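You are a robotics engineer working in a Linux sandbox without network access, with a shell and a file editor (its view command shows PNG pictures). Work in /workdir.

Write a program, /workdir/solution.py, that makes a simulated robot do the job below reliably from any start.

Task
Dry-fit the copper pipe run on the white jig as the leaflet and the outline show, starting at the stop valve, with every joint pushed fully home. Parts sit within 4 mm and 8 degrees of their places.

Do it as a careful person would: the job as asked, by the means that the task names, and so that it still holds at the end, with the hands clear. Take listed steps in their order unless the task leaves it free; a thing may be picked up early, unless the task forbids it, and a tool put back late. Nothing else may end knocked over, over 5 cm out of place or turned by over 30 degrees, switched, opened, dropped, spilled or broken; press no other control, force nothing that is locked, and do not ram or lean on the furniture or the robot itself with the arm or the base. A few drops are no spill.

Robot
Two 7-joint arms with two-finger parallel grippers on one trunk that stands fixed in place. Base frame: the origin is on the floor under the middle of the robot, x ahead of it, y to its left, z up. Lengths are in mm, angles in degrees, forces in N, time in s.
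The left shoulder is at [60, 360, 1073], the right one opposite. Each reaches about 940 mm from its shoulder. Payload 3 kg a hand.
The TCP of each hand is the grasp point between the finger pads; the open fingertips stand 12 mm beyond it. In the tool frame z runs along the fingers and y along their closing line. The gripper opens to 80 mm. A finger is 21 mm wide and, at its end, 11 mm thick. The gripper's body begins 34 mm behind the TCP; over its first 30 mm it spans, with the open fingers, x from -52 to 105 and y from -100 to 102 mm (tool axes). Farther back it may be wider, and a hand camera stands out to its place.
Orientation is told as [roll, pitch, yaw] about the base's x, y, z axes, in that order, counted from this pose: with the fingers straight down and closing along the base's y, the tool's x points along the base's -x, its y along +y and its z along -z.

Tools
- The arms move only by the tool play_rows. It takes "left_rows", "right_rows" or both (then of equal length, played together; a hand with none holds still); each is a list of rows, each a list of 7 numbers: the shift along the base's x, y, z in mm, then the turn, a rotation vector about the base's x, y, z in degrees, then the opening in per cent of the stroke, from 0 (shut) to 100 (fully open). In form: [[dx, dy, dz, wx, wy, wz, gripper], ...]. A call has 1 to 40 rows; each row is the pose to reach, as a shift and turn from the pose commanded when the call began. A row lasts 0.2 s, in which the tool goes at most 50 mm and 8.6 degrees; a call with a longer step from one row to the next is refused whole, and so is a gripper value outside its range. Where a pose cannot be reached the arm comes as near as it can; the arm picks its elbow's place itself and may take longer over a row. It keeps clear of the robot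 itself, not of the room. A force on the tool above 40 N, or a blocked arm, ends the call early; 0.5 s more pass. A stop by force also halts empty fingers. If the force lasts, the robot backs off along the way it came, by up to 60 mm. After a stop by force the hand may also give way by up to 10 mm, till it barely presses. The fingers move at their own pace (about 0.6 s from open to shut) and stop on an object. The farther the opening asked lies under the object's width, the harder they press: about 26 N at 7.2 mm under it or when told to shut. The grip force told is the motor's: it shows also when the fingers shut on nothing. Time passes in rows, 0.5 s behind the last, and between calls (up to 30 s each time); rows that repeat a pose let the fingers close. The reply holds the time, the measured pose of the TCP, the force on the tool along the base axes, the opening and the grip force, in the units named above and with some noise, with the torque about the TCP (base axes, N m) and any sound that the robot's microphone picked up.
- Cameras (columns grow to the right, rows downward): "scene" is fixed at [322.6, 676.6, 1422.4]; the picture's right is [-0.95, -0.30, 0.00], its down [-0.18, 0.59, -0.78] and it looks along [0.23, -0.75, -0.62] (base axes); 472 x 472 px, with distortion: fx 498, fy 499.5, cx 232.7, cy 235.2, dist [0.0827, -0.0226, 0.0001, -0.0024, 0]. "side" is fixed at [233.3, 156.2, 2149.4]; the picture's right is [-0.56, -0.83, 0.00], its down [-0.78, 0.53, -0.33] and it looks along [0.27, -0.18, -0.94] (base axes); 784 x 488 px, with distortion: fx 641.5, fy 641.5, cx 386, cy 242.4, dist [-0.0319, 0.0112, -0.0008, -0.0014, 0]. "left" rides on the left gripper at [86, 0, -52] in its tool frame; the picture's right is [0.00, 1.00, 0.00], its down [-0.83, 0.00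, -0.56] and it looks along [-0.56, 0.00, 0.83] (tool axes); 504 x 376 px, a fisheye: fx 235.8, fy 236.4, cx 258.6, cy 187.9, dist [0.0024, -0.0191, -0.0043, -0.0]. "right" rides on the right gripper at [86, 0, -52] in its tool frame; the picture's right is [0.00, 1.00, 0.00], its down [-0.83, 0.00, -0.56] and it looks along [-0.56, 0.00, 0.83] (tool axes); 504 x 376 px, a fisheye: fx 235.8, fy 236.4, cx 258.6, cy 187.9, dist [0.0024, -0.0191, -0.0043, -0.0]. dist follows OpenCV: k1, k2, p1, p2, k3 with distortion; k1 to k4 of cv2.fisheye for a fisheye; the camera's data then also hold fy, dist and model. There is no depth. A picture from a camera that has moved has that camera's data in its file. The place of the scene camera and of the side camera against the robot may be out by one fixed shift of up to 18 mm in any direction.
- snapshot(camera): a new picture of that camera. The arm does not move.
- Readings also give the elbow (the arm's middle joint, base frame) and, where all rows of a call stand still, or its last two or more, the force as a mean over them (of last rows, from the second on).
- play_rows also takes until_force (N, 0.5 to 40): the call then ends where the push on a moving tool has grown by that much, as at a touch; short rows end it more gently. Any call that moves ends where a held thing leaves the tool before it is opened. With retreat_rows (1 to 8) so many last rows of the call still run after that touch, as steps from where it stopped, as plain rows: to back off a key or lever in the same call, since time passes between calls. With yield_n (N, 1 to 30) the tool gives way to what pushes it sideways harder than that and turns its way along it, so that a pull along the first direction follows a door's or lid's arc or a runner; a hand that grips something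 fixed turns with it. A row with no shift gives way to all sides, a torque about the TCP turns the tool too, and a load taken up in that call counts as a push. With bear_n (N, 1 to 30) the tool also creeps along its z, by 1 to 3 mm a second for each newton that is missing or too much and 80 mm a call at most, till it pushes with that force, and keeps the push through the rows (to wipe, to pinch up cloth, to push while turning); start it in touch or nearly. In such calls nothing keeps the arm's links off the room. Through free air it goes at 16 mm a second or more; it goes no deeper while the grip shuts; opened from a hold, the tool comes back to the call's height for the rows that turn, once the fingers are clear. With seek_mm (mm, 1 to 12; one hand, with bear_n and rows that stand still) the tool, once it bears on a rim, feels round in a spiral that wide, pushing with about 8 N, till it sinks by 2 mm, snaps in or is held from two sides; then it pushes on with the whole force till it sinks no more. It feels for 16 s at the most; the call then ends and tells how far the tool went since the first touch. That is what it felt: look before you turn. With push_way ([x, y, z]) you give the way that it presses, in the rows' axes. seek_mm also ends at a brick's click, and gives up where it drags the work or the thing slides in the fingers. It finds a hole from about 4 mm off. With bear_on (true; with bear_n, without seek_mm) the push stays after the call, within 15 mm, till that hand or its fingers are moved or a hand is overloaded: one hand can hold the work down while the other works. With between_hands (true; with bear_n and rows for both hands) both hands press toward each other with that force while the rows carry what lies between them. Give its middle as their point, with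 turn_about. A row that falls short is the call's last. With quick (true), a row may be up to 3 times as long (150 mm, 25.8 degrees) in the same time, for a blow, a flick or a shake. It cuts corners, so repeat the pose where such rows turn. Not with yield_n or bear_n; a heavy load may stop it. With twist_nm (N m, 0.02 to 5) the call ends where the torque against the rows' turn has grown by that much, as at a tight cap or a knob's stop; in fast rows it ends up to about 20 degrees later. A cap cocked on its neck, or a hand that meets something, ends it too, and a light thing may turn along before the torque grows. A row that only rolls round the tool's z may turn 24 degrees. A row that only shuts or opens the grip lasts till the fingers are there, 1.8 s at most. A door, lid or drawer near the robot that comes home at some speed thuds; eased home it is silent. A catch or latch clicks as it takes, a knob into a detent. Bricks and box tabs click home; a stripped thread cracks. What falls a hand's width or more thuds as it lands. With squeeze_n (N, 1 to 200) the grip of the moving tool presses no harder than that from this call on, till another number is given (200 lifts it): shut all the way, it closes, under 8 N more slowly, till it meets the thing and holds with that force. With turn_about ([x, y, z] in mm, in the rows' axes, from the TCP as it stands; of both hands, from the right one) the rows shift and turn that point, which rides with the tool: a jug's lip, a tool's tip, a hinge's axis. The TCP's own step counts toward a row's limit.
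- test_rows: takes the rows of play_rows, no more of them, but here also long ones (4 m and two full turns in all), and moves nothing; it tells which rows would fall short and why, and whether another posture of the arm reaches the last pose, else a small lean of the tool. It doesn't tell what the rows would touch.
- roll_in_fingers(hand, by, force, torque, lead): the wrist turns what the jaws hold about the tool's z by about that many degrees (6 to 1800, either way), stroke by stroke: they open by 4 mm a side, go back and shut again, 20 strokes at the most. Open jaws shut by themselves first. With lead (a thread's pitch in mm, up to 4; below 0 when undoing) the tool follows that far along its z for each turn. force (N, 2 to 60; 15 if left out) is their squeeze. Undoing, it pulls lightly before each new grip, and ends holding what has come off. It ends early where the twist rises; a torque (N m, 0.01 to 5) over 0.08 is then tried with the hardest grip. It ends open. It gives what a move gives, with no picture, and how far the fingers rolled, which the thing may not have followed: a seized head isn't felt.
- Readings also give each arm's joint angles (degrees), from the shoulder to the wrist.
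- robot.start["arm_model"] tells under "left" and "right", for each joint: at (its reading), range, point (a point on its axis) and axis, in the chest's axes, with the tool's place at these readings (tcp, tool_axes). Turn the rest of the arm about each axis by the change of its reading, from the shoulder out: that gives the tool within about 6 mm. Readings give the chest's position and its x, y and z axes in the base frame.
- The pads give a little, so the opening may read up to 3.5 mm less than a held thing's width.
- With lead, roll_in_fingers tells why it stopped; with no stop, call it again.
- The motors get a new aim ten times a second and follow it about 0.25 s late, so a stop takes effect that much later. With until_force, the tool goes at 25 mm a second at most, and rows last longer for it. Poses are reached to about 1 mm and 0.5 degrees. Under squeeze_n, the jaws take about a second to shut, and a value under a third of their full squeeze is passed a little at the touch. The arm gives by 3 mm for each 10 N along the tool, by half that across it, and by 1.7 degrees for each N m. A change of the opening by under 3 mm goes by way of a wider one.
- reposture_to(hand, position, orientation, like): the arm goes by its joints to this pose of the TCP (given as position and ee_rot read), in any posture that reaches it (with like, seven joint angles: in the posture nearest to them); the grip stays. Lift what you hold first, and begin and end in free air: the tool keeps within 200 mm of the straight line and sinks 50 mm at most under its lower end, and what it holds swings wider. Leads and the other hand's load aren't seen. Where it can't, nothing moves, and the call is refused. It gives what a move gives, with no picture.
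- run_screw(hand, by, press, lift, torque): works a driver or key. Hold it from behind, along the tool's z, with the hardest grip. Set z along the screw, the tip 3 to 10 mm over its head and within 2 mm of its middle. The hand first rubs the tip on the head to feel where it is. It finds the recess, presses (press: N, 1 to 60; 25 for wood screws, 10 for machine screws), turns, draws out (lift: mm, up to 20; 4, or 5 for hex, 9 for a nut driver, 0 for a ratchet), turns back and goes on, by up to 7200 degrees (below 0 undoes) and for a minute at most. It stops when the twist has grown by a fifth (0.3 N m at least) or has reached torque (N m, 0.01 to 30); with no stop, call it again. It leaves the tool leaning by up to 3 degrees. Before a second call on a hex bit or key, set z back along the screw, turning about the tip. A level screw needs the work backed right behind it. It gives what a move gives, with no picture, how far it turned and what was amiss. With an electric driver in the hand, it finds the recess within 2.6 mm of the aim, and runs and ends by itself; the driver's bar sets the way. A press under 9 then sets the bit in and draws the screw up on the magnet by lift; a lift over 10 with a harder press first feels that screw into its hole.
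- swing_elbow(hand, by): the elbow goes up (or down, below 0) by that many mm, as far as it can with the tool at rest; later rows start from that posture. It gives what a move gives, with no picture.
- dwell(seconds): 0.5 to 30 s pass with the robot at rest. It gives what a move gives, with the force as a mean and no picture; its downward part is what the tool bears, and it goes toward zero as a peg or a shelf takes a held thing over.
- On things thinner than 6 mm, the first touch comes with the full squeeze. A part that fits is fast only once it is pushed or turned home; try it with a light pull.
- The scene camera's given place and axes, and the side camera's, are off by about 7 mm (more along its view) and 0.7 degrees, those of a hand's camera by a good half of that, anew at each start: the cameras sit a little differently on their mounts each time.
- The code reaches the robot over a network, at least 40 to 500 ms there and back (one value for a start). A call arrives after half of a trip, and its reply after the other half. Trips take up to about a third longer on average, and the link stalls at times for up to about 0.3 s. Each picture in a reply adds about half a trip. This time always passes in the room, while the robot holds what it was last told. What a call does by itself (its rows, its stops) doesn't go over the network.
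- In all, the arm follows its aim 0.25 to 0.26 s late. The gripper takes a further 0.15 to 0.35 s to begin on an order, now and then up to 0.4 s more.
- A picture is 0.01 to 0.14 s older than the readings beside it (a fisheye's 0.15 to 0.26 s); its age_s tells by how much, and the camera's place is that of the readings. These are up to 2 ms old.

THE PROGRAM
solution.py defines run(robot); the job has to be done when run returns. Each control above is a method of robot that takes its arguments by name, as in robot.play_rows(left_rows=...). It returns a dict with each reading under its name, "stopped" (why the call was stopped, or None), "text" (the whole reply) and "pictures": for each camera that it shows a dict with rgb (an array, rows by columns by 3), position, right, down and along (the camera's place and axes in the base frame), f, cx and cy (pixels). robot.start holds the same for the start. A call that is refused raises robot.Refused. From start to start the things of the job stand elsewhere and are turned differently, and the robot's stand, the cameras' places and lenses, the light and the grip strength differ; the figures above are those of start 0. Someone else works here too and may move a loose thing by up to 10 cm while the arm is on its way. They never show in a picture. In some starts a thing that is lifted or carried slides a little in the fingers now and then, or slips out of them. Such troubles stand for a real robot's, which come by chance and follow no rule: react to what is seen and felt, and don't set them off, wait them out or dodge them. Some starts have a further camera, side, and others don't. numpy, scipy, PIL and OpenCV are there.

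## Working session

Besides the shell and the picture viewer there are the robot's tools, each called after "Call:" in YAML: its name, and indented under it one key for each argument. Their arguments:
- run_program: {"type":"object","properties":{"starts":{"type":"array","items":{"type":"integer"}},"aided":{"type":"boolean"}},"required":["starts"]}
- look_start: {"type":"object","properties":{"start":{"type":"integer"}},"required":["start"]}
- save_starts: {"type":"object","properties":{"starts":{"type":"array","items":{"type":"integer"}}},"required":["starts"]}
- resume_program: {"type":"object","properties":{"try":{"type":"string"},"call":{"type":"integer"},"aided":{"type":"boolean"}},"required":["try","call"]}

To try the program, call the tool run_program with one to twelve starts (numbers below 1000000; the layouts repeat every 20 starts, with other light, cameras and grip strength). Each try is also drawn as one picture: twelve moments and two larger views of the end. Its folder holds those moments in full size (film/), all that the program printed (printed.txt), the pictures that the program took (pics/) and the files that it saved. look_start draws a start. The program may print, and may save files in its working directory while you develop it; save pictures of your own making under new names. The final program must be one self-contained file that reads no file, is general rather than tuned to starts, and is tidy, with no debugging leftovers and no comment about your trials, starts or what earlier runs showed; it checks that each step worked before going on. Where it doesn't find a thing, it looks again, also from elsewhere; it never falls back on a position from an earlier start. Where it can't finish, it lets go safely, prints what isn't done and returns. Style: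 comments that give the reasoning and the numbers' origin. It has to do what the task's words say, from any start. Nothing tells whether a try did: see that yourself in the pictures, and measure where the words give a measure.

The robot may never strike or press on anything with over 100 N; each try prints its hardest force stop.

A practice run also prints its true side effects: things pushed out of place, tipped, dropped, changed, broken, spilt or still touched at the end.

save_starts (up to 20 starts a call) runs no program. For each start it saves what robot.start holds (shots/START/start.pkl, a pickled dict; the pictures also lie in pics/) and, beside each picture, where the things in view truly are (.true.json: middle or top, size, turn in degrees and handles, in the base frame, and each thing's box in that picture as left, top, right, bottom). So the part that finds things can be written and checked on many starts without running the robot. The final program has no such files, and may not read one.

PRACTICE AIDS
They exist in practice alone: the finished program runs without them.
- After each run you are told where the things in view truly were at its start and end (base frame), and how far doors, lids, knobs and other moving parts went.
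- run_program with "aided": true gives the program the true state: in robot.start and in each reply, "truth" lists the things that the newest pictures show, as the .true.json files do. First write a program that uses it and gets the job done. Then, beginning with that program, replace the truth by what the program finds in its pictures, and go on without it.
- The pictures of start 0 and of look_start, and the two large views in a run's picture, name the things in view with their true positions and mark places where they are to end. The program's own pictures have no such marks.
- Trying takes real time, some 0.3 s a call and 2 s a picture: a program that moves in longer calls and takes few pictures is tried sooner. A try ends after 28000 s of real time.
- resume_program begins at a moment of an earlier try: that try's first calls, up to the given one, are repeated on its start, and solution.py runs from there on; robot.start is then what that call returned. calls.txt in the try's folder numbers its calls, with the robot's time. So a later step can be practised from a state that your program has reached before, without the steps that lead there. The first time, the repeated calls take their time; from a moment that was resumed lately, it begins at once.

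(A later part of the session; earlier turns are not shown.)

```bash
cd /workdir; cat src/e_arm.py src/f_site.py
```

```text
# ------------------------------------------------------------------ the arms

def hand_boxes(gap):
    """The hand as boxes (low corner, high corner) in the tool frame, fingers gap apart.

    The sizes are the data sheet's, split up by the hand's shape: the body is only 62 mm
    thick, the camera stands out on a stalk, and a finger thickens toward its root.
    """
    g = gap / 2
    finger = [((-10.5, g, -6), (10.5, g + 12, 12)), ((-10.5, g, -18), (10.5, g + 20, -6)),
              ((-11, g, -34), (11, g + 27, -18))]
    other = [((a[0], -b[1], a[2]), (b[0], -a[1], b[2])) for a, b in finger]
    return np.array(finger + other + [((-31, -102, -110), (31, 102, -34)),
                                      ((-55, -45, -200), (55, 45, -48)),
                                      ((30, -25, -100), (106, 25, -45))], float)


CAMERA = pose((86, 0, -52))     # a hand camera's place in the tool frame
LOOKS_ALONG = np.array([-.56, 0, .83])


class Arm:
    """One arm with its gripper and camera."""

    def __init__(self, robot, side):
        self.robot, self.side = robot, side
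        chest = pose(robot.start["chest position"])
        chest[:3, :3] = np.transpose(robot.start["chest axes"])
        self.shoulder = carry(chest, robot.start["arm_model"][side]["point"][0])
        self.outward = np.sign(self.shoulder[1])
        self.mount, self.white = np.eye(4), np.ones(3)
        self.read(robot.start)
        self.aim, self.opening = self.tool, min(self.width, 80)

    def read(self, reply):
        roll, pitch, yaw = reply[self.side + "_ee_rot"]
        self.tool = tool_pose(reply[self.side + "_position"], yaw, pitch, roll)
        self.width = reply[self.side + "_width"]
        self.elbow = np.array(reply[self.side + "_elbow"])
        self.force = np.array(reply.get(self.side + "_mean force", reply[self.side + "_force"]))
        self.stopped = reply["stopped"]

    def wrist(self, T):
        """The wrist's centre and the hand's turn against the arm, with the elbow on top.

        By the arm model the centre lies 207 mm behind the TCP and 88 mm toward the forearm,
        and the last joint has the middle of its range at 45 degrees of turn inward.
        """
        back = T[:3, 3] - 207 * T[:3, 2]
        out = back - self.shoulder - 200 * UP
        out = unit(out - T[:3, 2] * (out @ T[:3, 2]))
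        turn = np.degrees(np.arctan2(-out @ T[:3, 1], -out @ T[:3, 0]))
        return back - 88 * out, wrap(turn + 45 * self.outward)

    def strain(self, T):
        """0 for an easy pose, growing toward the limits, None beyond them.

        The stretched arm is 719 mm from shoulder to wrist; the last joint turns 164 degrees.
        """
        centre, turn = self.wrist(T)
        stretch = norm(centre - self.shoulder)
        if not 230 < stretch < 706 or abs(turn) > 148:
            return None
        return max(0, stretch - 670) / 20 + max(0, abs(turn) - 100) / 60

    def play(self, path, still=2, **options):
        """Run through the poses of path, one a row. Returns whether a touch ended it."""
        rows = [[*(T[:3, 3] - self.aim[:3, 3]), *turn_between(self.aim, T), self.opening / .8]
                for T in [*path] + [path[-1]] * still]
        try:
            self.read(self.robot.play_rows(**{self.side + "_rows": np.array(rows).tolist()}, **options))
        except self.robot.Refused as refusal:
            raise Trouble(f"a move was refused: {refusal}")
        if self.stopped and "until_force" in options and "on the tool changed" in self.stopped:
            # the robot's own aim now lies on the rows' line, as far along as the tool got
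            way = unit(path[-1][:3, 3] - self.aim[:3, 3])
            self.aim = shifted(self.aim, way * ((self.tool - self.aim)[:3, 3] @ way))
            return True
        self.aim = path[-1]
        if (self.stopped or norm((self.tool - self.aim)[:3, 3]) > 12
                or norm(turn_between(self.tool, self.aim)) > 5):
            self.aim = self.tool
            raise Trouble(f"the {self.side} arm didn't get there: {self.stopped or 'out of reach'}")
        return False

    def move(self, T, pace=35, spin=0, **options):
        """Straight to T at pace mm a row; spin is a turn about z that the way must include."""
        start = self.aim
        shift = T[:3, 3] - start[:3, 3]
        rest = turn_between(start, level(0, 0, 0, -spin) @ T)
        count = int(max(norm(shift) / pace, (abs(spin) + norm(rest)) / 7)) + 1
        path = []
        for t in np.arange(1, count + 1) / count:
            path.append(level(0, 0, 0, spin * t) @ pose(turn=rest * t) @ start)
            path[-1][:3, 3] = start[:3, 3] + shift * t
        # A long turn swings the elbow out, toward the wall: it is raised again between calls.
        for part in np.array_split(path, max(count // 36, int(abs(spin) // 65)) + 1):
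            if self.play(part, **options):
                return True
            if pace > 20:
                self.raise_elbow()
        return False

    def raise_elbow(self):
        sideways = unit(np.cross(UP, self.wrist(self.tool)[0] - self.shoulder))
        if abs((self.elbow - self.shoulder) @ sideways) > 70:
            try:
                self.read(self.robot.swing_elbow(hand=self.side, by=150))
            except self.robot.Refused:
                pass    # it is as high as it gets

    def settle(self, T, point=(0, 0, 0), within=.35, tries=4):
        """Go to T and take out what the joints' friction leaves, as seen at point (tool frame)."""
        self.move(T, pace=20)
        for _ in range(tries):
            turn = turn_between(self.tool, T)
            if norm(carry(T, point) - carry(self.tool, point)) < within and norm(turn) < .5:
                break
            aim = pose(turn=.7 * turn) @ self.aim
            aim[:3, 3] = self.aim[:3, 3] + .7 * (T[:3, 3] - self.tool[:3, 3])
            self.play([aim])

    def feel(self, shift, force, pace=1):
        """Move by shift till the push grows by force. Returns whether it did.

        A stop takes 0.25 s, so at 1 mm a row the push passes the limit by about 4 N.
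        """
        return self.move(shifted(self.aim, shift), pace, still=1, until_force=force)

    def open_to(self, gap):
        if abs(gap - self.opening) > .1:
            self.opening = gap
            self.play([self.aim], still=3)

    def hand(self):
        """The fingers and the body as they stand, for leaving them out of a picture."""
        boxes = hand_boxes(self.width)[:7]
        boxes[6, 1, 2] -= 5     # the body's edge is rounded, so the camera sees a little farther
        return [carry(self.tool, box(*b)) for b in boxes]

    def look(self):
        # a fisheye's picture is a quarter of a second old, so the arm must have come to rest
        self.read(self.robot.dwell(seconds=.5))
        data = self.robot.snapshot(camera=self.side)["pictures"][self.side]
        return View(data, self.mount, self.white, self.hand())

    def shut(self):
        self.opening = 0
        self.play([self.aim], still=5)

    def release(self, gap):
        """Open to that gap, and draw the fingers out along themselves."""
        self.open_to(min(gap, 80))
        self.move(self.aim @ pose((0, 0, -32)), pace=10, still=0)


# ------------------------------------------------------------------ what is where

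class Part:
    def __init__(self, kind, T):
        self.kind, self.T = kind, T
        self.relays = 0         # how often it was laid down for a new grip

    def pieces(self):
        return [carry(self.T, p) for p in self.kind.pieces]

    def middle(self):
        return carry(self.T, self.kind.middle)

    def points(self, scale=1):
        """Some points on it, spread out from its middle by that factor."""
        return self.middle() + scale * (carry(self.T, self.kind.cloud[::5]) - self.middle())


def grid(low, high, step=3):
    axes = [np.linspace(a, b, int((b - a) / step) + 2) for a, b in zip(low, high)]
    return np.stack(np.meshgrid(*axes), -1).reshape(-1, 3)


class Site:
    """The work place as last seen: jig, kit board, wall, leaflet and parts."""

    def __init__(self, jig):
        self.jig = jig
        self.boards = [(jig, *PLATE)]   # frame on its top, low and high corner
        self.walls = []                 # a point and the normal toward the free side
        self.loose, self.placed = [], {}
        self.misses = []                # tool poses at which a grasp failed
        self.valve = [carry(jig, piece) for piece in VALVE]
        self.valve_socket = carry(jig @ level(0, 0, AXIS, 90), lathe([(88, AXIS), (120, AXIS)]))
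        saddle = np.vstack([grid((-3, 12, 0), (3, 16, 15)), grid((-3, -16, 0), (3, -12, 15))])
        self.fixed = np.vstack([carry(jig @ level(x, y, 0, a), saddle) for x, y, a in SADDLES]
                               + [carry(jig, grid(p[0], p[-1], 7)) for p in VALVE])

    def add_rails(self, part):
        """A round part comes between two rails, 32 mm long and 6 mm high, which stay behind.

        They sit up to 7 mm off the part's middle; a pipe's toward the middle of the board.
        """
        frame = level(*part.T[:2, 3], self.ground(part.T[:3, 3]), heading(part.T[:3, 0]))
        inward = np.sign(carry(inv(frame), self.boards[-1][0][:3, 3])[0])
        ends = sorted((23 * inward, -(11 if part.kind.is_pipe else 23) * inward))
        rails = [grid((ends[0], y, 6), (ends[1], y + 5, 6)) for y in (12, -17)]
        self.fixed = np.vstack([self.fixed, carry(frame, np.vstack(rails))])

    def ground(self, points):
        height = np.full(np.shape(points)[:-1], self.jig[2, 3] - TABLE_TO_JIG)
        for frame, low, high in self.boards:
            xy = carry(inv(frame), points)[..., :2]
            height[((xy > low) & (xy < high)).all(-1)] = frame[2, 3]
        return height

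    def lay(self, kind, xy, yaw):
        """The pose of a part that lies at xy."""
        return level(*xy, self.ground(np.r_[xy, 0]) + kind.rest, yaw) @ pose(turn=(0, kind.dip, 0))

    def drawn(self, number):
        """The place of a step's part on the outline."""
        step = STEPS[number]
        return self.jig @ level(step.x, step.y, AXIS, step.yaw)

    def way(self, number):
        """The direction in which a step's part is pushed home."""
        return (self.jig @ level(0, 0, 0, STEPS[number].push))[:3, 0]

    def astray(self, number, point):
        """How far a placed part has carried the point from where the outline has it."""
        if number not in self.placed:
            return np.zeros(3)      # the valve is fixed
        return (carry(self.placed[number].T @ inv(self.drawn(number)), point) - point) * (1, 1, 0)

    def goal(self, number):
        """Where a step's part is at home, in line with the part that it joins."""
        step, drawn = STEPS[number], self.drawn(number)
        mouth = drawn[:3, 3] + self.way(number) * (step.kind.nose - step.kind.depth)
        return shifted(drawn, self.astray(step.joins, mouth))

    def others(self, part):
        """The pieces of all coloured things near the part."""
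        near = [p for p in [*self.loose, *self.placed.values()]
                if p is not part and norm(p.middle() - part.middle()) < 190]
        return [piece for p in near for piece in p.pieces()] + [self.valve_socket]

    def obstacles(self, but=None):
        """Points on everything but one part, each with the room (4th column) to leave to it."""
        clouds = [(self.fixed, .8)] + [(carry(p.T, p.kind.cloud), room) for parts, room in
                                       ((self.placed.values(), 1), (self.loose, 2.5))
                                       for p in parts if p is not but]
        return np.vstack([np.c_[points, np.full(len(points), room)] for points, room in clouds])

    def clearance(self, T, gap, obstacles):
        """The least spare room round the hand at T; below 0 it would be too close."""
        boxes = hand_boxes(gap)
        corners = carry(T, boxes[:, CORNERS, range(3)].reshape(-1, 3))
        room = [(corners[:, 2] - self.ground(corners)).min() - 1.2]
        room += [((corners - point) @ normal).min() - 7 for point, normal in self.walls]
        if min(room) >= 0:
            near = obstacles[(abs(obstacles[:, :2] - T[:2, 3]) < 130).all(1)]
            local = carry(inv(T), near[:, :3])[:, None]
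            beyond = np.maximum(boxes[:, 0] - local, local - boxes[:, 1])
            room.append((norm(np.maximum(beyond, 0), axis=2).min(1) - near[:, 3]).min(initial=50))
        return min(room)

    def cost(self, arm, T, gap, obstacles):
        """How unwelcome it is for that arm to stand at T; None if it can't."""
        strain = arm.strain(T)
        # the wrist's housing and the forearm's end reach about 100 mm from the wrist's centre
        if strain is None or any((arm.wrist(T)[0] - p) @ n < 110 for p, n in self.walls):
            return None
        room = self.clearance(T, gap, obstacles)
        missed = sum(norm(T[:3, 3] - M[:3, 3]) < 2 and norm(turn_between(T, M)) < 15 for M in self.misses)
        return None if room < 0 else strain + .5 / (1 + room) + 2 * missed

    def inland(self, point):
        """The nearest place where a hand may turn freely, clear of wall, leaflet and valve."""
        point = np.array(point)
        valve = carry(self.jig, (0, 125, 0)), -self.jig[:3, 1]
        for origin, normal in [valve, *self.walls]:
            away = unit(normal * (1, 1, 0))
            point += away * max(0, 135 - (point - origin) @ away)
        return point


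CORNERS = np.array(list(itertools.product((0, 1), repeat=3)))
```

```bash
cd /workdir; cat src/g_plan.py; sed -n 1,340p src/h_job.py
```

```text
# ------------------------------------------------------------------ choosing a grasp

# tool is the tool's pose in the part's frame.
Grasp = namedtuple("Grasp", "tool width cost covers")
SPARE = 11      # the fingers open this much wider than the part to come and go
START_GAP = 2   # between the two ends, before a push


def grasps(kind):
    """Every grip of the part, from both sides, leaning in several ways.

    The pads are centred 3.4 mm beyond the TCP; shallower grips keep the tips off rails.
    """
    for grip in kind.grips:
        rolls = (0,) if kind.is_round else (0, 8, -8)
        for side, pitch, roll, rise in itertools.product((90, -90), (0, 10, -10, 20, -20, 28, -28),
                                                         rolls, (3.4, 5, 6.5, 8)):
            tool = tool_pose((grip.x, grip.y, 0), grip.across + side, pitch, roll) @ pose((0, 0, -rise))
            # the camera sees what lies on its side of the fingers far better
            hidden = carry(inv(tool), kind.middle)[0] < -10
            yield Grasp(tool, grip.width, grip.cost + 1.5 * hidden + (rise - 3.4) / 3, grip.covers)


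def likenesses(kind, T):
    """Poses that the part can't be told from T in: round ones may roll, pipes swap ends."""
    rolls = (0,) if not kind.is_round else (0, 8, -8) if kind is ADAPTOR else (0, 8, -8, 15, -15)
    return [T @ level(0, 0, 0, yaw) @ pose(turn=(roll, 0, 0))
            for yaw in ((0, 180) if kind.is_pipe else (0,)) for roll in rolls]


def lean(T):
    return np.degrees(np.arccos(min(1, -T[2, 2])))


def cheapest(options):
    """The option whose first item, its cost, is least; None if there is none."""
    return min((o for o in options if o[0] is not None), key=lambda o: o[0], default=None)


def plus(*costs):
    return None if None in costs else sum(costs)


def stance(site, arm, kind, T, grasp, obstacles):
    """Cost and tool pose for taking or leaving a part at T with that grasp, or None."""
    gap = min(grasp.width + SPARE, 80)
    tools = [S @ grasp.tool for S in likenesses(kind, T) if S[:3, 0] @ T[:3, 0] > 0]
    return cheapest((plus(site.cost(arm, tool, gap, obstacles), lean(tool) / 15), tool) for tool in tools)


def approach(site, arm, number, held, width, obstacles):
    """Cost, tool pose at home and the mm left to go, for pushing a step's part home.

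    held is the tool's pose in the part's frame. If the fingers would meet a saddle
    before the part is home, they let go early and a fingertip does the rest.
    """
    kind, way, options = STEPS[number].kind, site.way(number), []
    for home in (S @ held for S in likenesses(kind, site.goal(number))):
        start = site.cost(arm, shifted(home, -way * (kind.depth + START_GAP + 1)), width, obstacles)
        for left in () if start is None else (0, 3, 6):
            costs = [site.cost(arm, shifted(home, -way * back), gap, obstacles)
                     for back, gap in ((left, width + 7), ((left + kind.depth) / 2, width))]
            if None not in costs:
                options.append((max(start, *costs) + lean(home) / 10 + left / 2, home, left))
                break
    return cheapest(options)


# ------------------------------------------------------------------ feeling for a joint

class Aim:
    """What is believed about where a joint's middle is, across the way of pushing and upward.

    The pictures and the grasp give it to about 0.5 mm, now and then to 1.3 mm. A joint takes
    an end that is within 0.7 mm, so an end that meets the rim rules out a disc of that size.
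    """
    places = np.array(list(itertools.product(np.arange(-3, 3.1, .25), repeat=2)))
    catches = np.exp(-2 * norm(places[:, None] - places, axis=2) ** 2)

    def __init__(self):
        off = norm(self.places - (0, -.2), axis=1)      # too low is harmless: the jig holds it up
        self.belief = np.exp(-.5 * (off / .5) ** 2) + .04 * np.exp(-.5 * (off / 1.3) ** 2)

    def best(self):
        return self.places[(self.catches @ self.belief).argmax()]

    def rule_out(self, aimed, met):
        self.belief *= np.clip((norm(self.places - met, axis=1) - .45) / .4, .05, 1)
        self.belief *= np.clip(norm(self.places - aimed, axis=1) / .6, .5, 1)

    def loosen(self):
        """After new pictures, what was felt before counts only half."""
        self.belief **= .5


# ------------------------------------------------------------------ the job

CARRY = 62      # the TCP's height over the jig on the way: the load just clears the other parts
RELAY = (-90, -113)     # the middle of the jig's largest free area, which both arms reach
TABLE_HEIGHT = 740      # only a first guess: the calibration measures the jig's height
# Views of the outline: target x and y, the hand's yaw, pitch and roll, distance. Turns show how
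# a camera sits sideways, leans how far back it sits, targets far apart how the jig is turned.
CALIBRATION = [(-30, -100, 0, 20, 0, 260), (0, -210, 0, 0, 0, 190), (-50, -215, -45, 25, 0, 175),
               (-20, -110, -75, 15, 0, 200), (60, -110, 0, 20, 20, 175), (-70, -10, 0, 20, -20, 175),
               (20, 0, 45, 10, 0, 190), (-40, -30, 100, 20, 0, 200), (-40, -200, 90, 10, 0, 190)]
# Pushing on a branch shoves the line that it comes from sideways, by the 3 mm of play in the
# saddles. So these pipes are set straight again before these steps, and at the end.
STRAIGHTEN = {10: [4], 12: [4], 14: [10, 6], "end": [6]}


class Fitter:
    def __init__(self, robot):
        self.robot = robot
        self.arms = [Arm(robot, side) for side in ("right", "left")]
        self.arm = None         # the one at work; the other one waits aside
        self.site = None
        self.held = None        # the part in the hand
        self.grasp = None       # the tool's pose in that part's frame
        self.width = 0          # that part's width between the pads
        self.seated = set()     # the steps that were seen to be done
        self.focus = None       # where the part in question was last seen

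    # ---- getting about

    def travel(self, T):
        """To T by way of the carrying height; large turns are made where there is room."""
        arm, site = self.arm, self.site
        start, floor = arm.aim, site.jig[2, 3] + CARRY
        a, b = (np.r_[S[:2, 3], max(S[2, 3], floor)] for S in (start, T))
        turn = wrap(tool_yaw(T) - tool_yaw(start))
        # of the two ways round, take the one that stays within the last joint's range
        needed = (arm.wrist(T)[1] - arm.wrist(start)[1]
                  + heading(b - arm.shoulder) - heading(a - arm.shoulder))
        turn += 360 * round((needed - turn) / 360)
        stations = [(a, start, 0), (b, T, turn), (T[:3, 3], T, 0)]
        if abs(turn) > 12 or norm(b - a) > 130:
            stations[1:2] = [(site.inland(a), start, 0), (site.inland(b), T, turn), (b, T, 0)]
        for point, axes, spin in stations:
            station = shifted(axes, point - axes[:3, 3])
            if norm(point - arm.aim[:3, 3]) > 2 or norm(turn_between(arm.aim, station)) > 1:
                arm.move(station, spin=spin)

    def park(self):
        """Bring the arm at work back in front of its shoulder, high over the table's edge."""
        if self.arm:
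            arm, top = self.arm, self.site.jig[2, 3]
            self.travel(tool_pose((*self.site.inland(arm.aim[:3, 3])[:2], top + 200)))
            # the left arm has no wall on its side and can stand farther out
            front = arm.shoulder + (320, 0, 0)
            x, y, _ = front + (0, 200, 0) if arm.outward > 0 else self.site.inland(front)
            arm.move(tool_pose((x, y, top + 280)))
            self.arm = None

    def use(self, arm):
        if arm is not self.arm:
            self.park()
            self.arm, here = arm, arm.aim[:3, 3]
            arm.move(shifted(arm.aim, self.site.inland(here + (60, 0, 0)) - here))

    def viewpoint(self, arm, points, way, distance):
        """Cost and tool pose for a picture of all the points, from about the direction way."""
        site, target = self.site, (points.min(0) + points.max(0)) / 2
        obstacles, options = site.obstacles(), []
        inward = unit((site.inland(arm.shoulder + (400, 0, 0)) - target) * (1, 1, 0))
        if self.held:   # the hand must lean aside for the camera to see past its load
            rolls, load = (0, 25, -25), unit(carry(inv(self.grasp @ CAMERA), self.held.kind.cloud))
        else:
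            rolls, load = (0,), -UP[None]
        for give in (0, .2, .4, .7, 1):
            eye = target + distance * unit(way + give * inward)
            for yaw, pitch, roll in itertools.product(range(-180, 180, 30), (0, 15, 30, -15), rolls):
                T = tool_pose(eye, yaw, pitch, roll) @ inv(CAMERA)
                rays = unit((points - eye) @ T[:3, :3])
                # the picture is free from 11 degrees behind the camera to 52 toward the fingers
                ahead = np.degrees(np.arctan2(-rays[:, 0], rays[:, 2]))
                if (-11 < ahead.min() and ahead.max() < 52 and abs(rays[:, 1]).max() < .76
                        and (rays @ load.T).max() < .997 and T[2, 3] > site.jig[2, 3] + CARRY - 5):
                    options.append((plus(site.cost(arm, T, 80, obstacles), 8 * give,
                                         (abs(pitch) + abs(roll)) / 40,
                                         abs(wrap(yaw - tool_yaw(arm.aim))) / 60), T))
            if give and cheapest(options):
                return cheapest(options)

    def look_at(self, points, way, distance):
        """A picture of the points, by the arm at work unless the other is much better placed."""
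        options = [(found[0] + 4 * (arm is not self.arm), arm, found[1])
                   for arm in ([self.arm] if self.held else self.arms)
                   if (found := self.viewpoint(arm, points, way, distance))]
        if not options:
            raise Trouble("no camera gets a view of the place")
        _, arm, T = cheapest(options)
        self.use(arm)
        if not self.held:
            arm.opening = 80    # the fingers leave the picture on the way
        self.travel(T)
        return arm.look()

    def look_over(self, spot, way=UP):
        """Take stock of the loose parts round that spot."""
        spot = np.r_[spot[:2], self.site.jig[2, 3]]
        ring = spot + 130 * np.array([(1, 0, 0), (-1, 0, 0), (0, 1, 0), (0, -1, 0)])
        self.take_stock(self.look_at(ring, way, 290), spot)

    # ---- surveying

    def survey_jig(self):
        """Find the jig, and calibrate both hand cameras on its outline."""
        height = TABLE_HEIGHT + TABLE_TO_JIG
        score, jig = max((find_jig(View(data), height) for data in self.robot.start["pictures"].values()),
                         key=lambda found: found[0])
        for arm, y in itertools.product(self.arms, (200, 380)):
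            if score < .25:     # look again from over the middle of the table
                start = arm.aim
                arm.move(tool_pose((480, arm.shoulder[1] - arm.outward * y, height + 320)))
                score, jig = find_jig(arm.look(), height)
                arm.move(start)
        if score < .25:
            raise Lost("the jig isn't in sight")
        self.site, self.arm = Site(jig), self.arms[1]
        shots, colours = [], ([], [])
        for k, arm in enumerate(self.arms):
            self.use(arm)
            for x, y, yaw, pitch, roll, distance in CALIBRATION:
                T = tool_pose(carry(self.site.jig, (x, y, 0)), -arm.outward * yaw, pitch, roll)
                T = T @ pose(-distance * LOOKS_ALONG) @ inv(CAMERA)
                for _ in range(5):
                    if arm.strain(T) is None:
                        T = shifted(T, 30 * unit((arm.shoulder - T[:3, 3]) * (1, 1, .3)))
                if arm.strain(T) is None:
                    continue
                self.travel(T)
                view = arm.look()
                if not shots and (closer := find_jig(view, height))[0] > .25:
                    self.site = Site(closer[1])
                if found := locate(view, self.site.jig):
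                    shots.append((k, view.reported, *found))
                    colour, seen = view.plan(view.data["rgb"], self.site.jig @ pose((*RELAY, 0)), 50, 4)
                    colours[k].append(colour[seen].astype(float))
            if len(colours[k]) < 4:
                raise Trouble("the outline doesn't match the pictures")
        jig, mounts = calibrate(self.site.jig, shots)
        self.site = Site(jig)
        for arm, mount, colour in zip(self.arms, mounts, map(np.vstack, colours)):
            colour = colour[(colour.max(1) < 250) & (colour.min(1) > 60)]
            arm.mount, arm.white = mount, np.median(colour / colour[:, 1:2], 0)

    def survey_table(self):
        """Find the kit board with its parts, the wall at the table's end and the leaflet."""
        site = self.site
        table = site.jig @ pose((0, 0, -TABLE_TO_JIG))
        self.use(self.arms[0])
        target, leaflet = carry(table, (-20, PLATE[0][1], 0)), []
        for height in (330, 290):   # first from the jig's end, then from over the board
            self.travel(tool_pose(site.inland(target + (-40, 0, height)), 0, 12) @ inv(CAMERA))
            view = self.arm.look()
            board, size, wall = find_board(view, table)
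            leaflet = leaflet or find_leaflet(view, table)
            target, site.walls = board[:3, 3], [wall, *leaflet]
        site.boards[1:] = [(board, -size / 2, size / 2)]
        self.take_stock(view, target)
        for part in site.loose:
            if part.kind.is_round:
                site.add_rails(part)

    def take_stock(self, view, centre, half=200):
        """Replace what is known of the loose parts round centre by what the view shows."""
        site = self.site
        frame = level(*centre[:2], site.jig[2, 3] + AXIS)
        site.loose = [p for p in site.loose if abs(p.middle() - centre)[:2].max() > half - 40]
        known = [*site.placed.values(), *site.loose]
        hidden = site.valve + [piece for p in known for piece in p.pieces()]
        missing = Counter(step.kind for step in STEPS.values()) - Counter(p.kind for p in known)
        found = []
        for kind, count in missing.items():
            for x, y, yaw in candidates(view, kind, frame, half, hidden, count + 4):
                # follow the line of sight to the height at which it would lie there
                point, eye = carry(frame, (x, y, 0)), view.place[:3, 3]
                point += (point - eye) * (site.ground(point) + kind.rest - point[2]) / (point - eye)[2]
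                for extra in (0, 90, 180, 270) if kind.is_small else (0,):
                    T = site.lay(kind, point[:2], yaw + extra)
                    T, quality = fit(kind, T, [view], hidden, T, lying(kind, .5), 5)
                    found.append((quality * filling(view, kind, T) ** .5, Part(kind, T)))
        # Best first, with a bonus for size: an elbow's shape is also found within a tee.
        taken = []
        for quality, part in sorted(found, key=lambda f: -f[0] - len(f[1].kind.cloud) ** .5 / 200):
            core = carry(part.T, part.kind.cloud[::7] * .7 + part.kind.middle * .3)
            if quality > .4 and missing[part.kind] and all(
                    norm(core[:, None] - other, axis=2).min() > 4 for other in taken):
                missing[part.kind] -= 1
                taken.append(core)
                site.loose.append(part)

    def search(self, kind):
        """Look over the table till a loose part of that kind is known."""
        site = self.site
        spots = [site.boards[1][0][:3, 3]]
        spots += [carry(site.jig, (x, y, 0)) for x, y in
                  ((-20, -150), (0, 80), (60, -330), (-80, -560), (90, -560), (-200, -200), (0, 300))]
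        for way, spot in itertools.product((UP, unit(UP + (0, .5, 0))), spots):
            if any(p.kind is kind for p in site.loose):
                return
            with suppress(Trouble):     # some spots are out of reach
                self.look_over(spot, way)
        raise Lost(f"no {kind.name} is to be seen")

    def measure(self, part):
        """Two close pictures from opposite sides give a loose part's full pose."""
        kind, site = part.kind, self.site
        side = unit(part.T[:3, 0] * (1, 1, 0))      # so that one of them looks into the mouth
        if kind.is_pipe:
            side = np.cross(UP, side)
        if side @ ((self.arm.tool @ CAMERA)[:3, 3] - part.middle()) < 0:
            side = -side
        points, others = part.points(1.2), site.others(part)
        views = [self.look_at(points, unit(UP + sign * .55 * side), 160) for sign in (1, -1)]

        def merit(found):   # the outline of a small round part is much the same end for end
            mouth = mouth_darkness(views, kind, found[0]) if kind.is_small else 0
            return found[1] + np.clip(.3 * mouth, -.2, .2)

        starts = [part.T] if not kind.is_round else [
            site.lay(kind, part.T[:2, 3], heading(part.T[:3, 0]) + yaw)
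            for yaw in (range(0, 360, 45) if kind.is_small else (0,))]
        T, quality = max((fit(kind, T, views, others, T, lying(kind, 3), 7) for T in starts), key=merit)
        if quality < .5:
            raise Trouble(f"the {kind.name} isn't where it was")
        # What lies within the stereo's error of flat on the ground does lie so.
        flat = site.lay(kind, T[:2, 3], heading(T[:3, 0]))
        if abs(flat[2, 3] - T[2, 3]) < 2.5 and norm(turn_between(flat, T)) < 5:
            T, _ = fit(kind, flat, views, others, flat, (3, 3, .1, .1, .1, 5), 2)
        part.T = T

    # ---- handling

    def plan(self, part, number):
        """Arm, grasp, tool pose at the part, and where to lay it down if it needs a new grip."""
        site, kind = self.site, part.kind
        obstacles = site.obstacles(but=part)
        every = sorted(grasps(kind), key=lambda g: g.cost)
        joining = {}

        def direct(T, enough=0):
            """The best way to take the part from T straight to its joint."""
            best = None
            for (k, grasp), arm in itertools.product(enumerate(every), self.arms):
                if best and (grasp.cost > best[0] or best[0] < enough):
                    break
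                take = None if grasp.covers else stance(site, arm, kind, T, grasp, obstacles)
                if take and (k, arm) not in joining:
                    joining[k, arm] = approach(site, arm, number, grasp.tool, grasp.width, obstacles)
                if take and joining[k, arm]:
                    cost = grasp.cost + take[0] + joining[k, arm][0] + .5 * (arm is not self.arm)
                    if not best or cost < best[0]:
                        best = cost, arm, grasp, take[1]
            return best

        best = direct(part.T)
        if best and (best[0] < 7 or part.relays):
            return *best[1:], None
        takes = sorted(((grasp.cost + take[0], arm, grasp, take[1]) for grasp in every for arm in self.arms
                        if (take := stance(site, arm, kind, part.T, grasp, obstacles))), key=lambda t: t[0])
        options = []
        for spot in self.free_spots(part):
            for cost, arm, grasp, tool in takes[:12]:
                if leave := stance(site, arm, kind, spot, grasp, obstacles):
                    if onward := direct(spot, enough=3):
                        options.append((.3 * (cost + leave[0]) + onward[0], arm, grasp, tool, leave[1]))
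                    break
        relay = cheapest(options)
        if best and (not relay or best[0] < relay[0] + 3):
            return *best[1:], None
        if not relay:
            raise Trouble(f"no grip takes the {kind.name} to its place")
        return relay[1:]

    def free_spots(self, part):
        """Poses on the jig's free area in which the part could be laid down."""
        for shift in ((0, 0), (0, 45), (0, -45)):
            xy = carry(self.site.jig, (*np.add(RELAY, shift), 0))[:2]
            if all(norm(p.middle()[:2] - xy) > p.kind.nose + part.kind.nose + 15
                   for p in self.site.loose if p is not part):
                return [self.site.lay(part.kind, xy, yaw) for yaw in range(0, 360, 45)]
        return []

    def grip(self, tool, width, name):
        """Bring the fingers down round something that wide, and shut them on it."""
        arm = self.arm
        arm.opening = min(width + SPARE, 80)
        arm.settle(tool @ pose((0, 0, -30)), within=.6, tries=2)
        blocked = arm.feel(tool[:3, 2] * 29, 7, pace=3)
        if not blocked:
            arm.settle(tool, within=.5, tries=2)
            arm.shut()
        # the pads give by up to 3.5 mm
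        if blocked or not -4.5 < arm.width - width < 2.5:
            self.site.misses.append(tool)
            found = "met something beside" if blocked else f"shut to {arm.width:.0f} mm on"
            arm.release(width + SPARE)
            raise Trouble(f"the fingers {found} the {name}")

    def pick(self, part, number, arm, grasp, tool):
        kind, site = part.kind, self.site
        self.use(arm)
        arm.opening = 80
        self.travel(tool @ pose((0, 0, -55)))
        # a last look: it may have been moved in the meantime
        T, quality = fit(kind, part.T, [arm.look()], site.others(part), part.T, (3, 3, .1, .1, .1, 3), 4)
        shift = T[:3, 3] - part.T[:3, 3]
```

```bash
cd /workdir; sed -n 340,700p src/h_job.py; cat src/z_dbg.py
```

```text
        shift = T[:3, 3] - part.T[:3, 3]
        if quality < .45 or norm(shift) > 3:
            raise Trouble(f"the {kind.name} isn't where it was")
        self.grip(shifted(tool, shift / 2), grasp.width, kind.name)
        site.loose.remove(part)
        self.held, self.grasp, self.width = part, inv(part.T) @ tool, grasp.width
        if norm(part.T[:3, 3] - site.drawn(number)[:3, 3]) < kind.depth + 4:
            arm.feel(-10 * site.way(number), 8)     # left from an earlier try, it may hang on the joint
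        arm.move(shifted(arm.aim, 20 * UP), pace=8, still=0)

    def holding(self):
        """Whether there is still something between the pads."""
        return self.held is not None and self.arm.width > self.width - 6

    def check_hold(self, near):
        """See how the part sits in the fingers, close to that pose but against a plain ground."""
        arm, part, site = self.arm, self.held, self.site
        kind, obstacles = part.kind, site.obstacles()
        tree = cKDTree(obstacles[:, :3])

        def clutter(T):
            eye, cloud = (T @ CAMERA)[:3, 3], carry(T @ inv(self.grasp), kind.cloud[::5])
            behind = eye + (cloud - eye) * np.arange(1.2, 3, .04)[:, None, None]
            return (tree.query(behind, distance_upper_bound=6)[0] < 6).any(0).mean()

        places = [shifted(near, (x, y, 10)) for x, y in itertools.product((0, -35, 35, -65), (0, -35, 35))]
        place = cheapest((plus(site.cost(arm, T, self.width, obstacles + (0, 0, 0, 3)), 8 * clutter(T),
                               norm(T[:3, 3] - near[:3, 3]) / 80), T) for T in places)
        self.travel(place[1] if place else near)
        view = arm.look()
        if not self.holding():
            raise Trouble(f"the {kind.name} has left the fingers")
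        part.T = arm.tool @ inv(self.grasp)
        others, rolls = site.others(part), not kind.is_round
        # The pads fix it across the fingers; it can slide and swing between them.
        starts = [arm.tool @ pose((0, 0, slide), (0, swing, 0)) @ inv(self.grasp)
                  for slide, swing in ((0, 0), (0, -9), (0, 9), (7, 0))]
        spread = 4, .4, 4, 3 * rolls, 6, .5 if kind.is_pipe else 3
        fits = [fit(kind, T, [view], others, arm.tool, spread, 6) for T in starts]
        T, quality = max(fits, key=lambda f: f[1] + .05 * (f is fits[0]))
        # Only a shift across the line of sight is seen well enough to tell a slip by.
        before, after = (carry(S, kind.cloud) - view.place[:3, 3] for S in (part.T, T))
        moved = norm(np.cross(unit(before), after), axis=1).max()
        note("hold", quality, moved, inv(arm.tool) @ T @ self.grasp)
        if quality < .45:
            raise Trouble(f"the {kind.name} doesn't sit in the fingers as it was taken")
        if moved > 2.5:
            self.grasp = inv(T) @ arm.tool
            raise Trouble(f"the {kind.name} has slid in the fingers")
        T, _ = fit(kind, part.T, [view], others, arm.tool, (.7, .4, .4, .5 * rolls, .5, .5), 2)
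        note("tight", inv(arm.tool) @ T @ self.grasp)
        self.grasp = inv(T) @ arm.tool

    def let_go(self):
        part, self.held = self.held, None
        part.T = self.arm.tool @ inv(self.grasp)
        self.site.loose.append(part)
        self.focus = part.middle()
        self.arm.release(self.width + 7)

    def lay_down(self, tool):
        """Lower the held part at that tool pose till it touches, and let go."""
        arm, part = self.arm, self.held
        self.travel(shifted(tool, 35 * UP))
        if not self.holding():
            raise Trouble(f"the {part.kind.name} has left the fingers")
        if not arm.feel(-25 * UP, 4, pace=3) and not arm.feel(-16 * UP, 3, pace=.8):
            raise Trouble(f"the {part.kind.name} found no ground")
        self.let_go()
        part.relays += 1

    def put_aside(self):
        """Empty the hand, onto the jig's free area."""
        if self.holding():
            site, part = self.site, self.held
            grasp, obstacles = Grasp(self.grasp, self.width, 0, False), site.obstacles()
            places = [stance(site, self.arm, part.kind, T, grasp, obstacles) for T in self.free_spots(part)]
            if any(places):
                return self.lay_down(cheapest(filter(None, places))[1])
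            # It has swung too far in the fingers to be laid flat: set it down as it hangs.
            tool = tool_pose(carry(site.jig, (*RELAY, AXIS + 5)), tool_yaw(self.arm.aim))
            self.lay_down(tool)
        self.held = None

    # ---- joining

    def insert(self, number):
        """Bring the held part in front of its joint, feel for the joint and push the part in."""
        site, part, aim = self.site, self.held, Aim()
        for tries in (3, 5, 7):
            self.check_hold(shifted(self.entry(number)[0], 35 * UP))
            if self.enter(number, aim, tries):
                self.let_go()
                site.loose.remove(part)
                site.placed[number] = part
                return
            self.arm.move(shifted(self.arm.aim, 35 * UP), pace=10, still=0)
            if STEPS[number].joins in site.placed:      # pushes on its rim may have shifted it
                self.inspect(STEPS[number].joins)
            aim.loosen()
        raise Trouble(f"the {part.kind.name} didn't find its joint")

    def entry(self, number):
        """The tool pose with the held part just short of its joint, and the mm left for a fingertip."""
        site, kind = self.site, self.held.kind
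        found = approach(site, self.arm, number, self.grasp, self.width, site.obstacles())
        if not found:
            raise Trouble(f"as it sits in the fingers, the {kind.name} can't be brought home")
        return shifted(found[1], -site.way(number) * (kind.depth + START_GAP)), found[2]

    def enter(self, number, aim, tries):
        """Try that many places for the joint, and push home at the first that takes the end."""
        arm, kind, site = self.arm, self.held.kind, self.site
        start, left = self.entry(number)
        way = site.way(number)
        axes = np.array([way, np.cross(UP, way), UP])
        nose = carry(inv(start), site.goal(number)[:3, 3] + way * (kind.nose - kind.depth - START_GAP))
        arm.move(shifted(start, 40 * UP), still=0)
        arm.settle(shifted(start, 18 * UP), nose, .5)
        if arm.feel(-17.5 * UP, 5, pace=1.5):
            early = arm.tool[2, 3] - start[2, 3]
            note("touched", early)
            if early > 3:
                return False
            start = shifted(start, (early + .5) * UP)   # saddle and jig are a sure measure of height

        def progress():     # along the way, across it and upward, from where the ends meet
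            return axes @ (carry(arm.tool, nose) - carry(start, nose)) - (START_GAP, 0, 0)

        def push(depth, force):
            """Push on to that depth, easing off sideways at each stop, as long as that gains ground."""
            reached = max(progress()[0], 0)
            while arm.feel(way * (depth - progress()[0]), force) and progress()[0] > reached + .7:
                reached = progress()[0]
                arm.play([arm.aim])
                sideways = (axes @ (arm.force - rest))[1:] @ axes[1:]
                note("  stop", progress(), axes @ (arm.force - rest))
                if norm(sideways) > 2:      # the arm gives by 0.15 to 0.3 mm for each N
                    arm.play([shifted(arm.aim, .15 * sideways)], still=0)

        for _ in range(tries):
            place = aim.best()
            arm.settle(shifted(start, place @ axes[1:]), nose, .3, 2)
            if not self.holding():
                raise Trouble(f"the {kind.name} has left the fingers")
            rest = arm.force
            push(7, 5)
            if progress()[0] > 5:       # more than the run's play can give
                push(kind.depth - left if left else kind.depth + 5, 8)
                note("in", progress(), left)
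                return True
            note("blocked", progress(), place)
            aim.rule_out(place, progress()[1:])
            arm.move(shifted(arm.aim, -way * (progress()[0] + START_GAP)), still=0)
        return False

    def inspect(self, number):
        """Look at a placed part and the fitting before it. Returns how far it stands from home.

        Once both ends of a pipe are in, only the distance of the fittings tells of its joints.
        """
        site, part, way = self.site, self.site.placed[number], self.site.way(number)
        before = next((n for n in upstream(number) if not STEPS[n].kind.is_pipe), None)
        pair = [site.placed[n] for n in (before, number) if n]
        view = self.look_at(np.vstack([p.points() for p in pair]), UP, 185)
        view.hand += [carry(self.arm.tool @ inv(self.grasp), p) for p in self.held.kind.pieces] if self.held else []
        spread, drawn = (5, 5, .3, .5, .5, 3), site.drawn(number)
        for other in pair[:-1]:
            T, quality = fit(other.kind, other.T, [view], site.others(other), other.T, spread, 4)
            if quality < .4:
                raise Trouble(f"the {other.kind.name} isn't seen in its place")
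            other.T = T
        home = shifted(drawn, way * (site.astray(before, drawn[:3, 3]) @ way))
        fits = [fit(part.kind, T, [view], site.others(part), T, spread, 4)
                for T in (shifted(home, -way * back) for back in (0, 6, 13))]
        T, quality = max(fits, key=lambda f: f[1] + .05 * (f is fits[0]))
        off = home[:3, 3] - T[:3, 3]
        gap = off @ way
        note("seen", number, quality, "gap", gap, inv(site.jig) @ pose(T[:3, 3] - drawn[:3, 3] + site.jig[:3, 3]) @ pose(turn=turn_between(drawn, T)))
        if (quality < .4 or gap > part.kind.depth - 1 or norm(off - gap * way) > 6
                or norm(turn_between(drawn, T)) > 10):
            self.give_up(number)
            raise Trouble(f"the {part.kind.name} isn't in its joint")
        part.T = T
        return gap

    def give_up(self, number):
        """Count a placed part as loose again, unless others hang on it."""
        site = self.site
        if not any(STEPS[n].joins == number for n in site.placed):
            self.seated.discard(number)
            site.loose.append(site.placed.pop(number))
            self.focus = site.loose[-1].middle()

    def press(self, number, force=10):
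        """Push a placed part home from behind with the shut fingers."""
        site, part, way = self.site, self.site.placed[number], self.site.way(number)
        cloud = carry(part.T, part.kind.cloud) - part.T[:3, 3]
        rear = part.T[:3, 3] + way * (cloud @ way)[norm(np.cross(cloud, way), axis=1) < 15].min()
        everything, rest = site.obstacles(), site.obstacles(but=part)
        options = []
        for arm, yaw, lean_out in itertools.product(self.arms, (0, 90, 180, 270), (0, 12, 24)):
            # the fingers lean away from the robot where reach or the leaflet ask for it
            T = pose(rear + 5 * UP, (0, -lean_out, 0)) @ tool_pose((0, 0, 0), heading(way) + yaw)
            for back in (15, 19, 23, 27):
                start = shifted(T, -way * back)
                cost = plus(site.cost(arm, start, 0, everything + (0, 0, 0, 2)),
                            site.cost(arm, shifted(start, way * 8), 0, rest),
                            lean_out / 12, yaw % 180 / 45, 3 * (arm is not self.arm),
                            abs(wrap(tool_yaw(T) - tool_yaw(arm.aim))) / 180)
                if cost is not None:
                    options.append((cost, arm, start))
                    break
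        if not options:
            raise Trouble(f"no fingertip gets behind the {part.kind.name}")
        _, arm, start = cheapest(options)
        self.use(arm)
        arm.opening = 0
        self.travel(shifted(start, 35 * UP))
        arm.settle(shifted(start, 27 * UP), within=1, tries=2)
        blocked = arm.feel(-27 * UP, 6, pace=3)
        if not blocked:
            touched = arm.feel(way * (part.kind.depth + 15), force)
            note("pressed", number, touched, (arm.tool[:3, 3] - rear) @ way)
            arm.move(shifted(arm.aim, -way * 6), pace=4, still=0)
        arm.move(shifted(arm.aim, 35 * UP), pace=12, still=0)
        if blocked:
            raise Trouble(f"the fingers met something behind the {part.kind.name}")

    def straighten(self, number):
        """Shut the fingers on a placed pipe: the flat pads bring it back onto the outline."""
        site, part = self.site, self.site.placed[number]
        kind, obstacles, options = part.kind, site.obstacles(but=part), []
        for arm, x, side, pitch, roll in itertools.product(
                self.arms, np.arange(30 - kind.nose, kind.nose - 29, 2), (0, 180),
                (0, 10, -10, 20, -20), (0, 10, -10, 20, -20)):
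            if not (pitch and roll):
                tool = site.drawn(number) @ tool_pose((x, 0, 0), side, pitch, roll) @ pose((0, 0, -6))
                options.append((plus(*(site.cost(arm, tool, gap, obstacles) for gap in (22, 22 + SPARE)),
                                     lean(tool) / 10, 3 * (arm is not self.arm),
                                     abs(wrap(tool_yaw(tool) - tool_yaw(arm.aim))) / 180), arm, tool))
        if not cheapest(options):
            raise Trouble(f"the fingers don't get round the {kind.name}")
        _, arm, tool = cheapest(options)
        self.use(arm)
        arm.opening = 22 + SPARE
        self.travel(tool @ pose((0, 0, -45)))
        self.grip(tool, 22, kind.name)
        arm.release(22 + 7)
        part.T = shifted(site.drawn(number), site.way(number) * (site.astray(number, part.T[:3, 3]) @ site.way(number)))

    # ---- the sequence

    def fit_part(self, number):
        """Bring one part from wherever it lies into its joint."""
        kind, site = STEPS[number].kind, self.site
        for _ in range(4):      # more than one round only if it is laid down for a new grip
            self.search(kind)
            part = min((p for p in site.loose if p.kind is kind),
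                       key=lambda p: norm(p.middle() - carry(site.jig, (*RELAY, 0))))
            self.focus = part.middle()
            self.measure(part)
            arm, grasp, tool, relay = self.plan(part, number)
            self.pick(part, number, arm, grasp, tool)
            if relay is None:
                return self.insert(number)
            self.lay_down(relay)
        raise Trouble(f"no grip takes the {kind.name} to its place")

    def seat(self, number):
        """Press till the joint looks shut, or nearly so and a press gains nothing more.

        The end of a line is pressed in any case: that shuts all the joints along it.
        """
        gap = self.inspect(number)
        for force in (10, 14, 20):
            if gap < 1 and (force > 10 or line_end(number) != number):
                return
            self.press(number, force)
            before, gap = gap, self.inspect(number)
            if gap < 1 or before - .4 < gap < 2:
                return
        self.give_up(number)
        raise Trouble(f"the {STEPS[number].kind.name} won't go home")

    def do_step(self, number, again):
        """One step of the leaflet; again says that an earlier try at it went wrong."""
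        site, joins = self.site, STEPS[number].joins
        if again:
            self.put_aside()
            self.look_over(self.focus)
        if number not in site.placed:
            for pipe in STRAIGHTEN.get(number, []):
                with suppress(Trouble):     # it only helps: the joint is looked for where it is
                    self.straighten(pipe)
            if joins in site.placed and (again or number in STRAIGHTEN or joins != number - 1):
                if self.inspect(joins) > 3:
                    self.seat(line_end(joins) if line_end(joins) in site.placed else joins)
            self.fit_part(number)
        self.seat(number)

    def assemble(self):
        """Always work on the first step that isn't known to be done."""
        troubles, again = Counter(), False
        while waiting := [n for n in STEPS if n not in self.seated]:
            number = waiting[0]
            try:
                self.do_step(number, again)
                self.seated.add(number)
                again = False
            except Trouble as trouble:
                print(f"Step {number}: {trouble}.")
                troubles[number] += 1
                again = True
                if troubles[number] > 7:
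                    raise

    def finish(self):
        """Later pushes can ease earlier joints and shift the run: check it all, and mend it."""
        site = self.site
        fittings = [n for n, step in STEPS.items() if not step.kind.is_pipe]
        ends, pipes = [7], STRAIGHTEN["end"]
        for _ in range(4):
            for pipe in pipes:
                with suppress(Trouble):
                    self.straighten(pipe)
            for end in ends:
                self.press(end)
            gaps = {n: self.inspect(n) for n in fittings}
            offs = {n: max(norm(site.astray(n, site.drawn(n)[:3, 3])),
                           norm(turn_between(site.drawn(n), site.placed[n].T)) / 2) for n in fittings}
            ends = sorted({line_end(n) for n in fittings if gaps[n] > 1.2}, reverse=True)
            pipes = sorted({p for n in fittings if offs[n] > 2.7
                            for p in [p for p in upstream(n) if STEPS[p].kind.is_pipe][:2]})
            if not ends and not pipes:
                break
        self.seated -= {n for n in fittings if gaps[n] > 2 or offs[n] > 4}

    def run(self):
        try:
            self.survey_jig()
            self.survey_table()
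            self.assemble()
            self.finish()
        except (Trouble, Lost) as trouble:
            print(f"Stopped: {trouble}.")
            with suppress(Trouble):
                self.put_aside()
        with suppress(Trouble):
            self.park()
        missing = [f"{n} ({step.kind.name})" for n, step in STEPS.items() if n not in self.seated]
        print("Not done: step " + ", ".join(missing) if missing else "The run is fitted and checked.")


def run(robot):
    Fitter(robot).run()

# ===== development hooks
import pickle, time, traceback, sys
LOG = []; _me = [None]; _truth = [[]]
def _fmt(T): return np.r_[T[:3, 3], Rotation.from_matrix(T[:3, :3]).as_euler('xyz', degrees=True)].round(1).tolist()
def _fmt_tool(T): return _fmt(T @ DOWNWARD)
def _s(a):
    if isinstance(a, np.ndarray): return str(_fmt(a) if a.shape == (4, 4) else a.round(1).tolist()).replace(',', '')
    return f'{a:.2f}' if isinstance(a, (float, np.floating)) else str(a)
def _true_of(kind, point):
    key = kind.name.split()[0] if kind.is_pipe else kind.name.split()[-1]
    c = [t for t in _truth[0] if key in t['name'].split() and 'centre' in t]
    return min(c, key=lambda t: norm(np.array(t['centre']) - point), default=None)
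_out = open('trace.txt', 'w')
def say(*a): print(*map(_s, a), file=_out, flush=True)
def note(*a):
    extra = []; me = _me[0]
    if a[0] == 'hold':
        T = me.arm.tool @ inv(me.grasp); t = _true_of(me.held.kind, carry(T, me.held.kind.middle)); extra = ['#', len(LOG) - 4]
        if t: extra += ['true', (np.array(t['centre']) - carry(T, me.held.kind.middle)) @ me.arm.tool[:3, :3], t['tilt']]
    if a[0] == 'seen':
        k = STEPS[a[1]].kind; m = carry(me.site.drawn(a[1]), k.middle); t = _true_of(k, m); extra = ['#', len(LOG) - 3]
        if t: extra += ['true', np.array(t['centre']) - m, t['yaw'] % 90]
    say('  ', *a, *extra)
_print = print
def print(*a, **k):
    _print(*a, **k)
    if 'file' not in k: say(f'{_now[0]:.0f}s PRINT', *a)
_now = [0, 0]; _last = ['']
_read = Arm.read
def _r(self, reply):
    _read(self, reply); _now[0] = reply['time']; _last[0] = reply['text']
    ex = [k for k in reply if 'lean' in k or 'sound' in k or 'heard' in k]
    if ex: say('   !!', reply['time'], {k: reply[k] for k in ex})
    if DEBUG.get('calls'): say('      .', reply['time'], self.side[0], _fmt_tool(self.tool), self.width, reply[self.side + '_force'], (self.stopped or '')[:70], self.elbow.round())
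Arm.read = _r
_vinit = View.__init__
VIEWS = []
def _vi(self, *a, **k):
    _vinit(self, *a, **k); self.id = len(VIEWS); VIEWS.append((a, k))
View.__init__ = _vi
_fit = fit
def fit(kind, start, views, others, pivot, spread, reach=6):
    T, q = _fit(kind, start, views, others, pivot, spread, reach)
    f = sys._getframe(1)
    while f.f_code.co_name.startswith('<'): f = f.f_back
    who = f.f_code.co_name
    if who != 'take_stock':
        LOG.append(dict(who=who, kind=kind.name, start=start, views=[v.id for v in views], others=[np.float32(o) for o in others], pivot=pivot, spread=spread, reach=reach, T=T, q=q, t=_now[0]))
        if who in ('pick',): say('   pick #', len(LOG) - 1, q, inv(pivot) @ T @ inv(start) @ pivot)
    return T, q
def _wrap(name, after):
    f = getattr(Fitter, name)
    def g(self, *a, **k):
        t = time.process_time(); r = f(self, *a, **k); s = after(self, r, *a)
        say(f'{_now[0]:.0f}s {name} [{time.process_time() - t:.0f}]', *s)
        return r
    setattr(Fitter, name, g)
def _meas(s, r, p):
    t = _true_of(p.kind, p.middle())
    return (p.kind.name, p.T, LOG[-1]['q'], '#', len(LOG) - 1, *(['true', np.array(t['centre']) - p.middle(), t['yaw'], t['tilt']] if t else []))
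_wrap('survey_jig', lambda s, r: (s.site.jig, *[x for a in s.arms for x in (a.mount, a.white.round(2).tolist())]))
_wrap('survey_table', lambda s, r: (*[x for p, n in s.site.walls for x in (carry(inv(s.site.jig), p), n.round(2).tolist())], inv(s.site.jig) @ s.site.boards[1][0], s.site.boards[1][2]))
_wrap('take_stock', lambda s, r, *a: [len(s.site.loose) + len(s.site.placed), 'v', len(VIEWS) - 1] + [f'{p.kind.name[:4]}({p.T[0,3]:.0f},{p.T[1,3]:.0f},{heading(p.T[:3,0]):.0f})' for p in s.site.loose])
_wrap('measure', _meas)
_wrap('plan', lambda s, r, p, n: (n, r[0].side, r[1].tool @ DOWNWARD, 'at', r[2] @ DOWNWARD, *(['relay', r[3] @ DOWNWARD] if r[3] is not None else [])))
_wrap('grip', lambda s, r, *a: [s.arm.width])
_wrap('insert', lambda s, r, n: [n])
_wrap('straighten', lambda s, r, n: [n, s.arm.side])
_wrap('finish', lambda s, r: [])
_cal = calibrate
def calibrate(jig, shots):
    r = _cal(jig, shots); say('cal', jig, [s[0] for s in shots]); LOG.append(dict(who='cal', jig=jig, shots=shots, r=r)); return r
class _Robot:
    def __init__(self, robot): self.__dict__['r'] = robot
    def __getattr__(self, k): return getattr(self.r, k)
    def snapshot(self, **k):
        r = self.r.snapshot(**k); t = r.get('truth') or []
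        _truth[0] = t if isinstance(t, list) else [x for v in t.values() for x in v]
        return r
def run(robot):
    try:
        _me[0] = Fitter(_Robot(robot)); _me[0].run()
    except Exception as e:
        print(repr(e), [(f.name, f.lineno) for f in traceback.extract_tb(e.__traceback__)][2:]); print(_last[0][:300])
    finally: pickle.dump((VIEWS, LOG), open('log.pkl', 'wb'))
```

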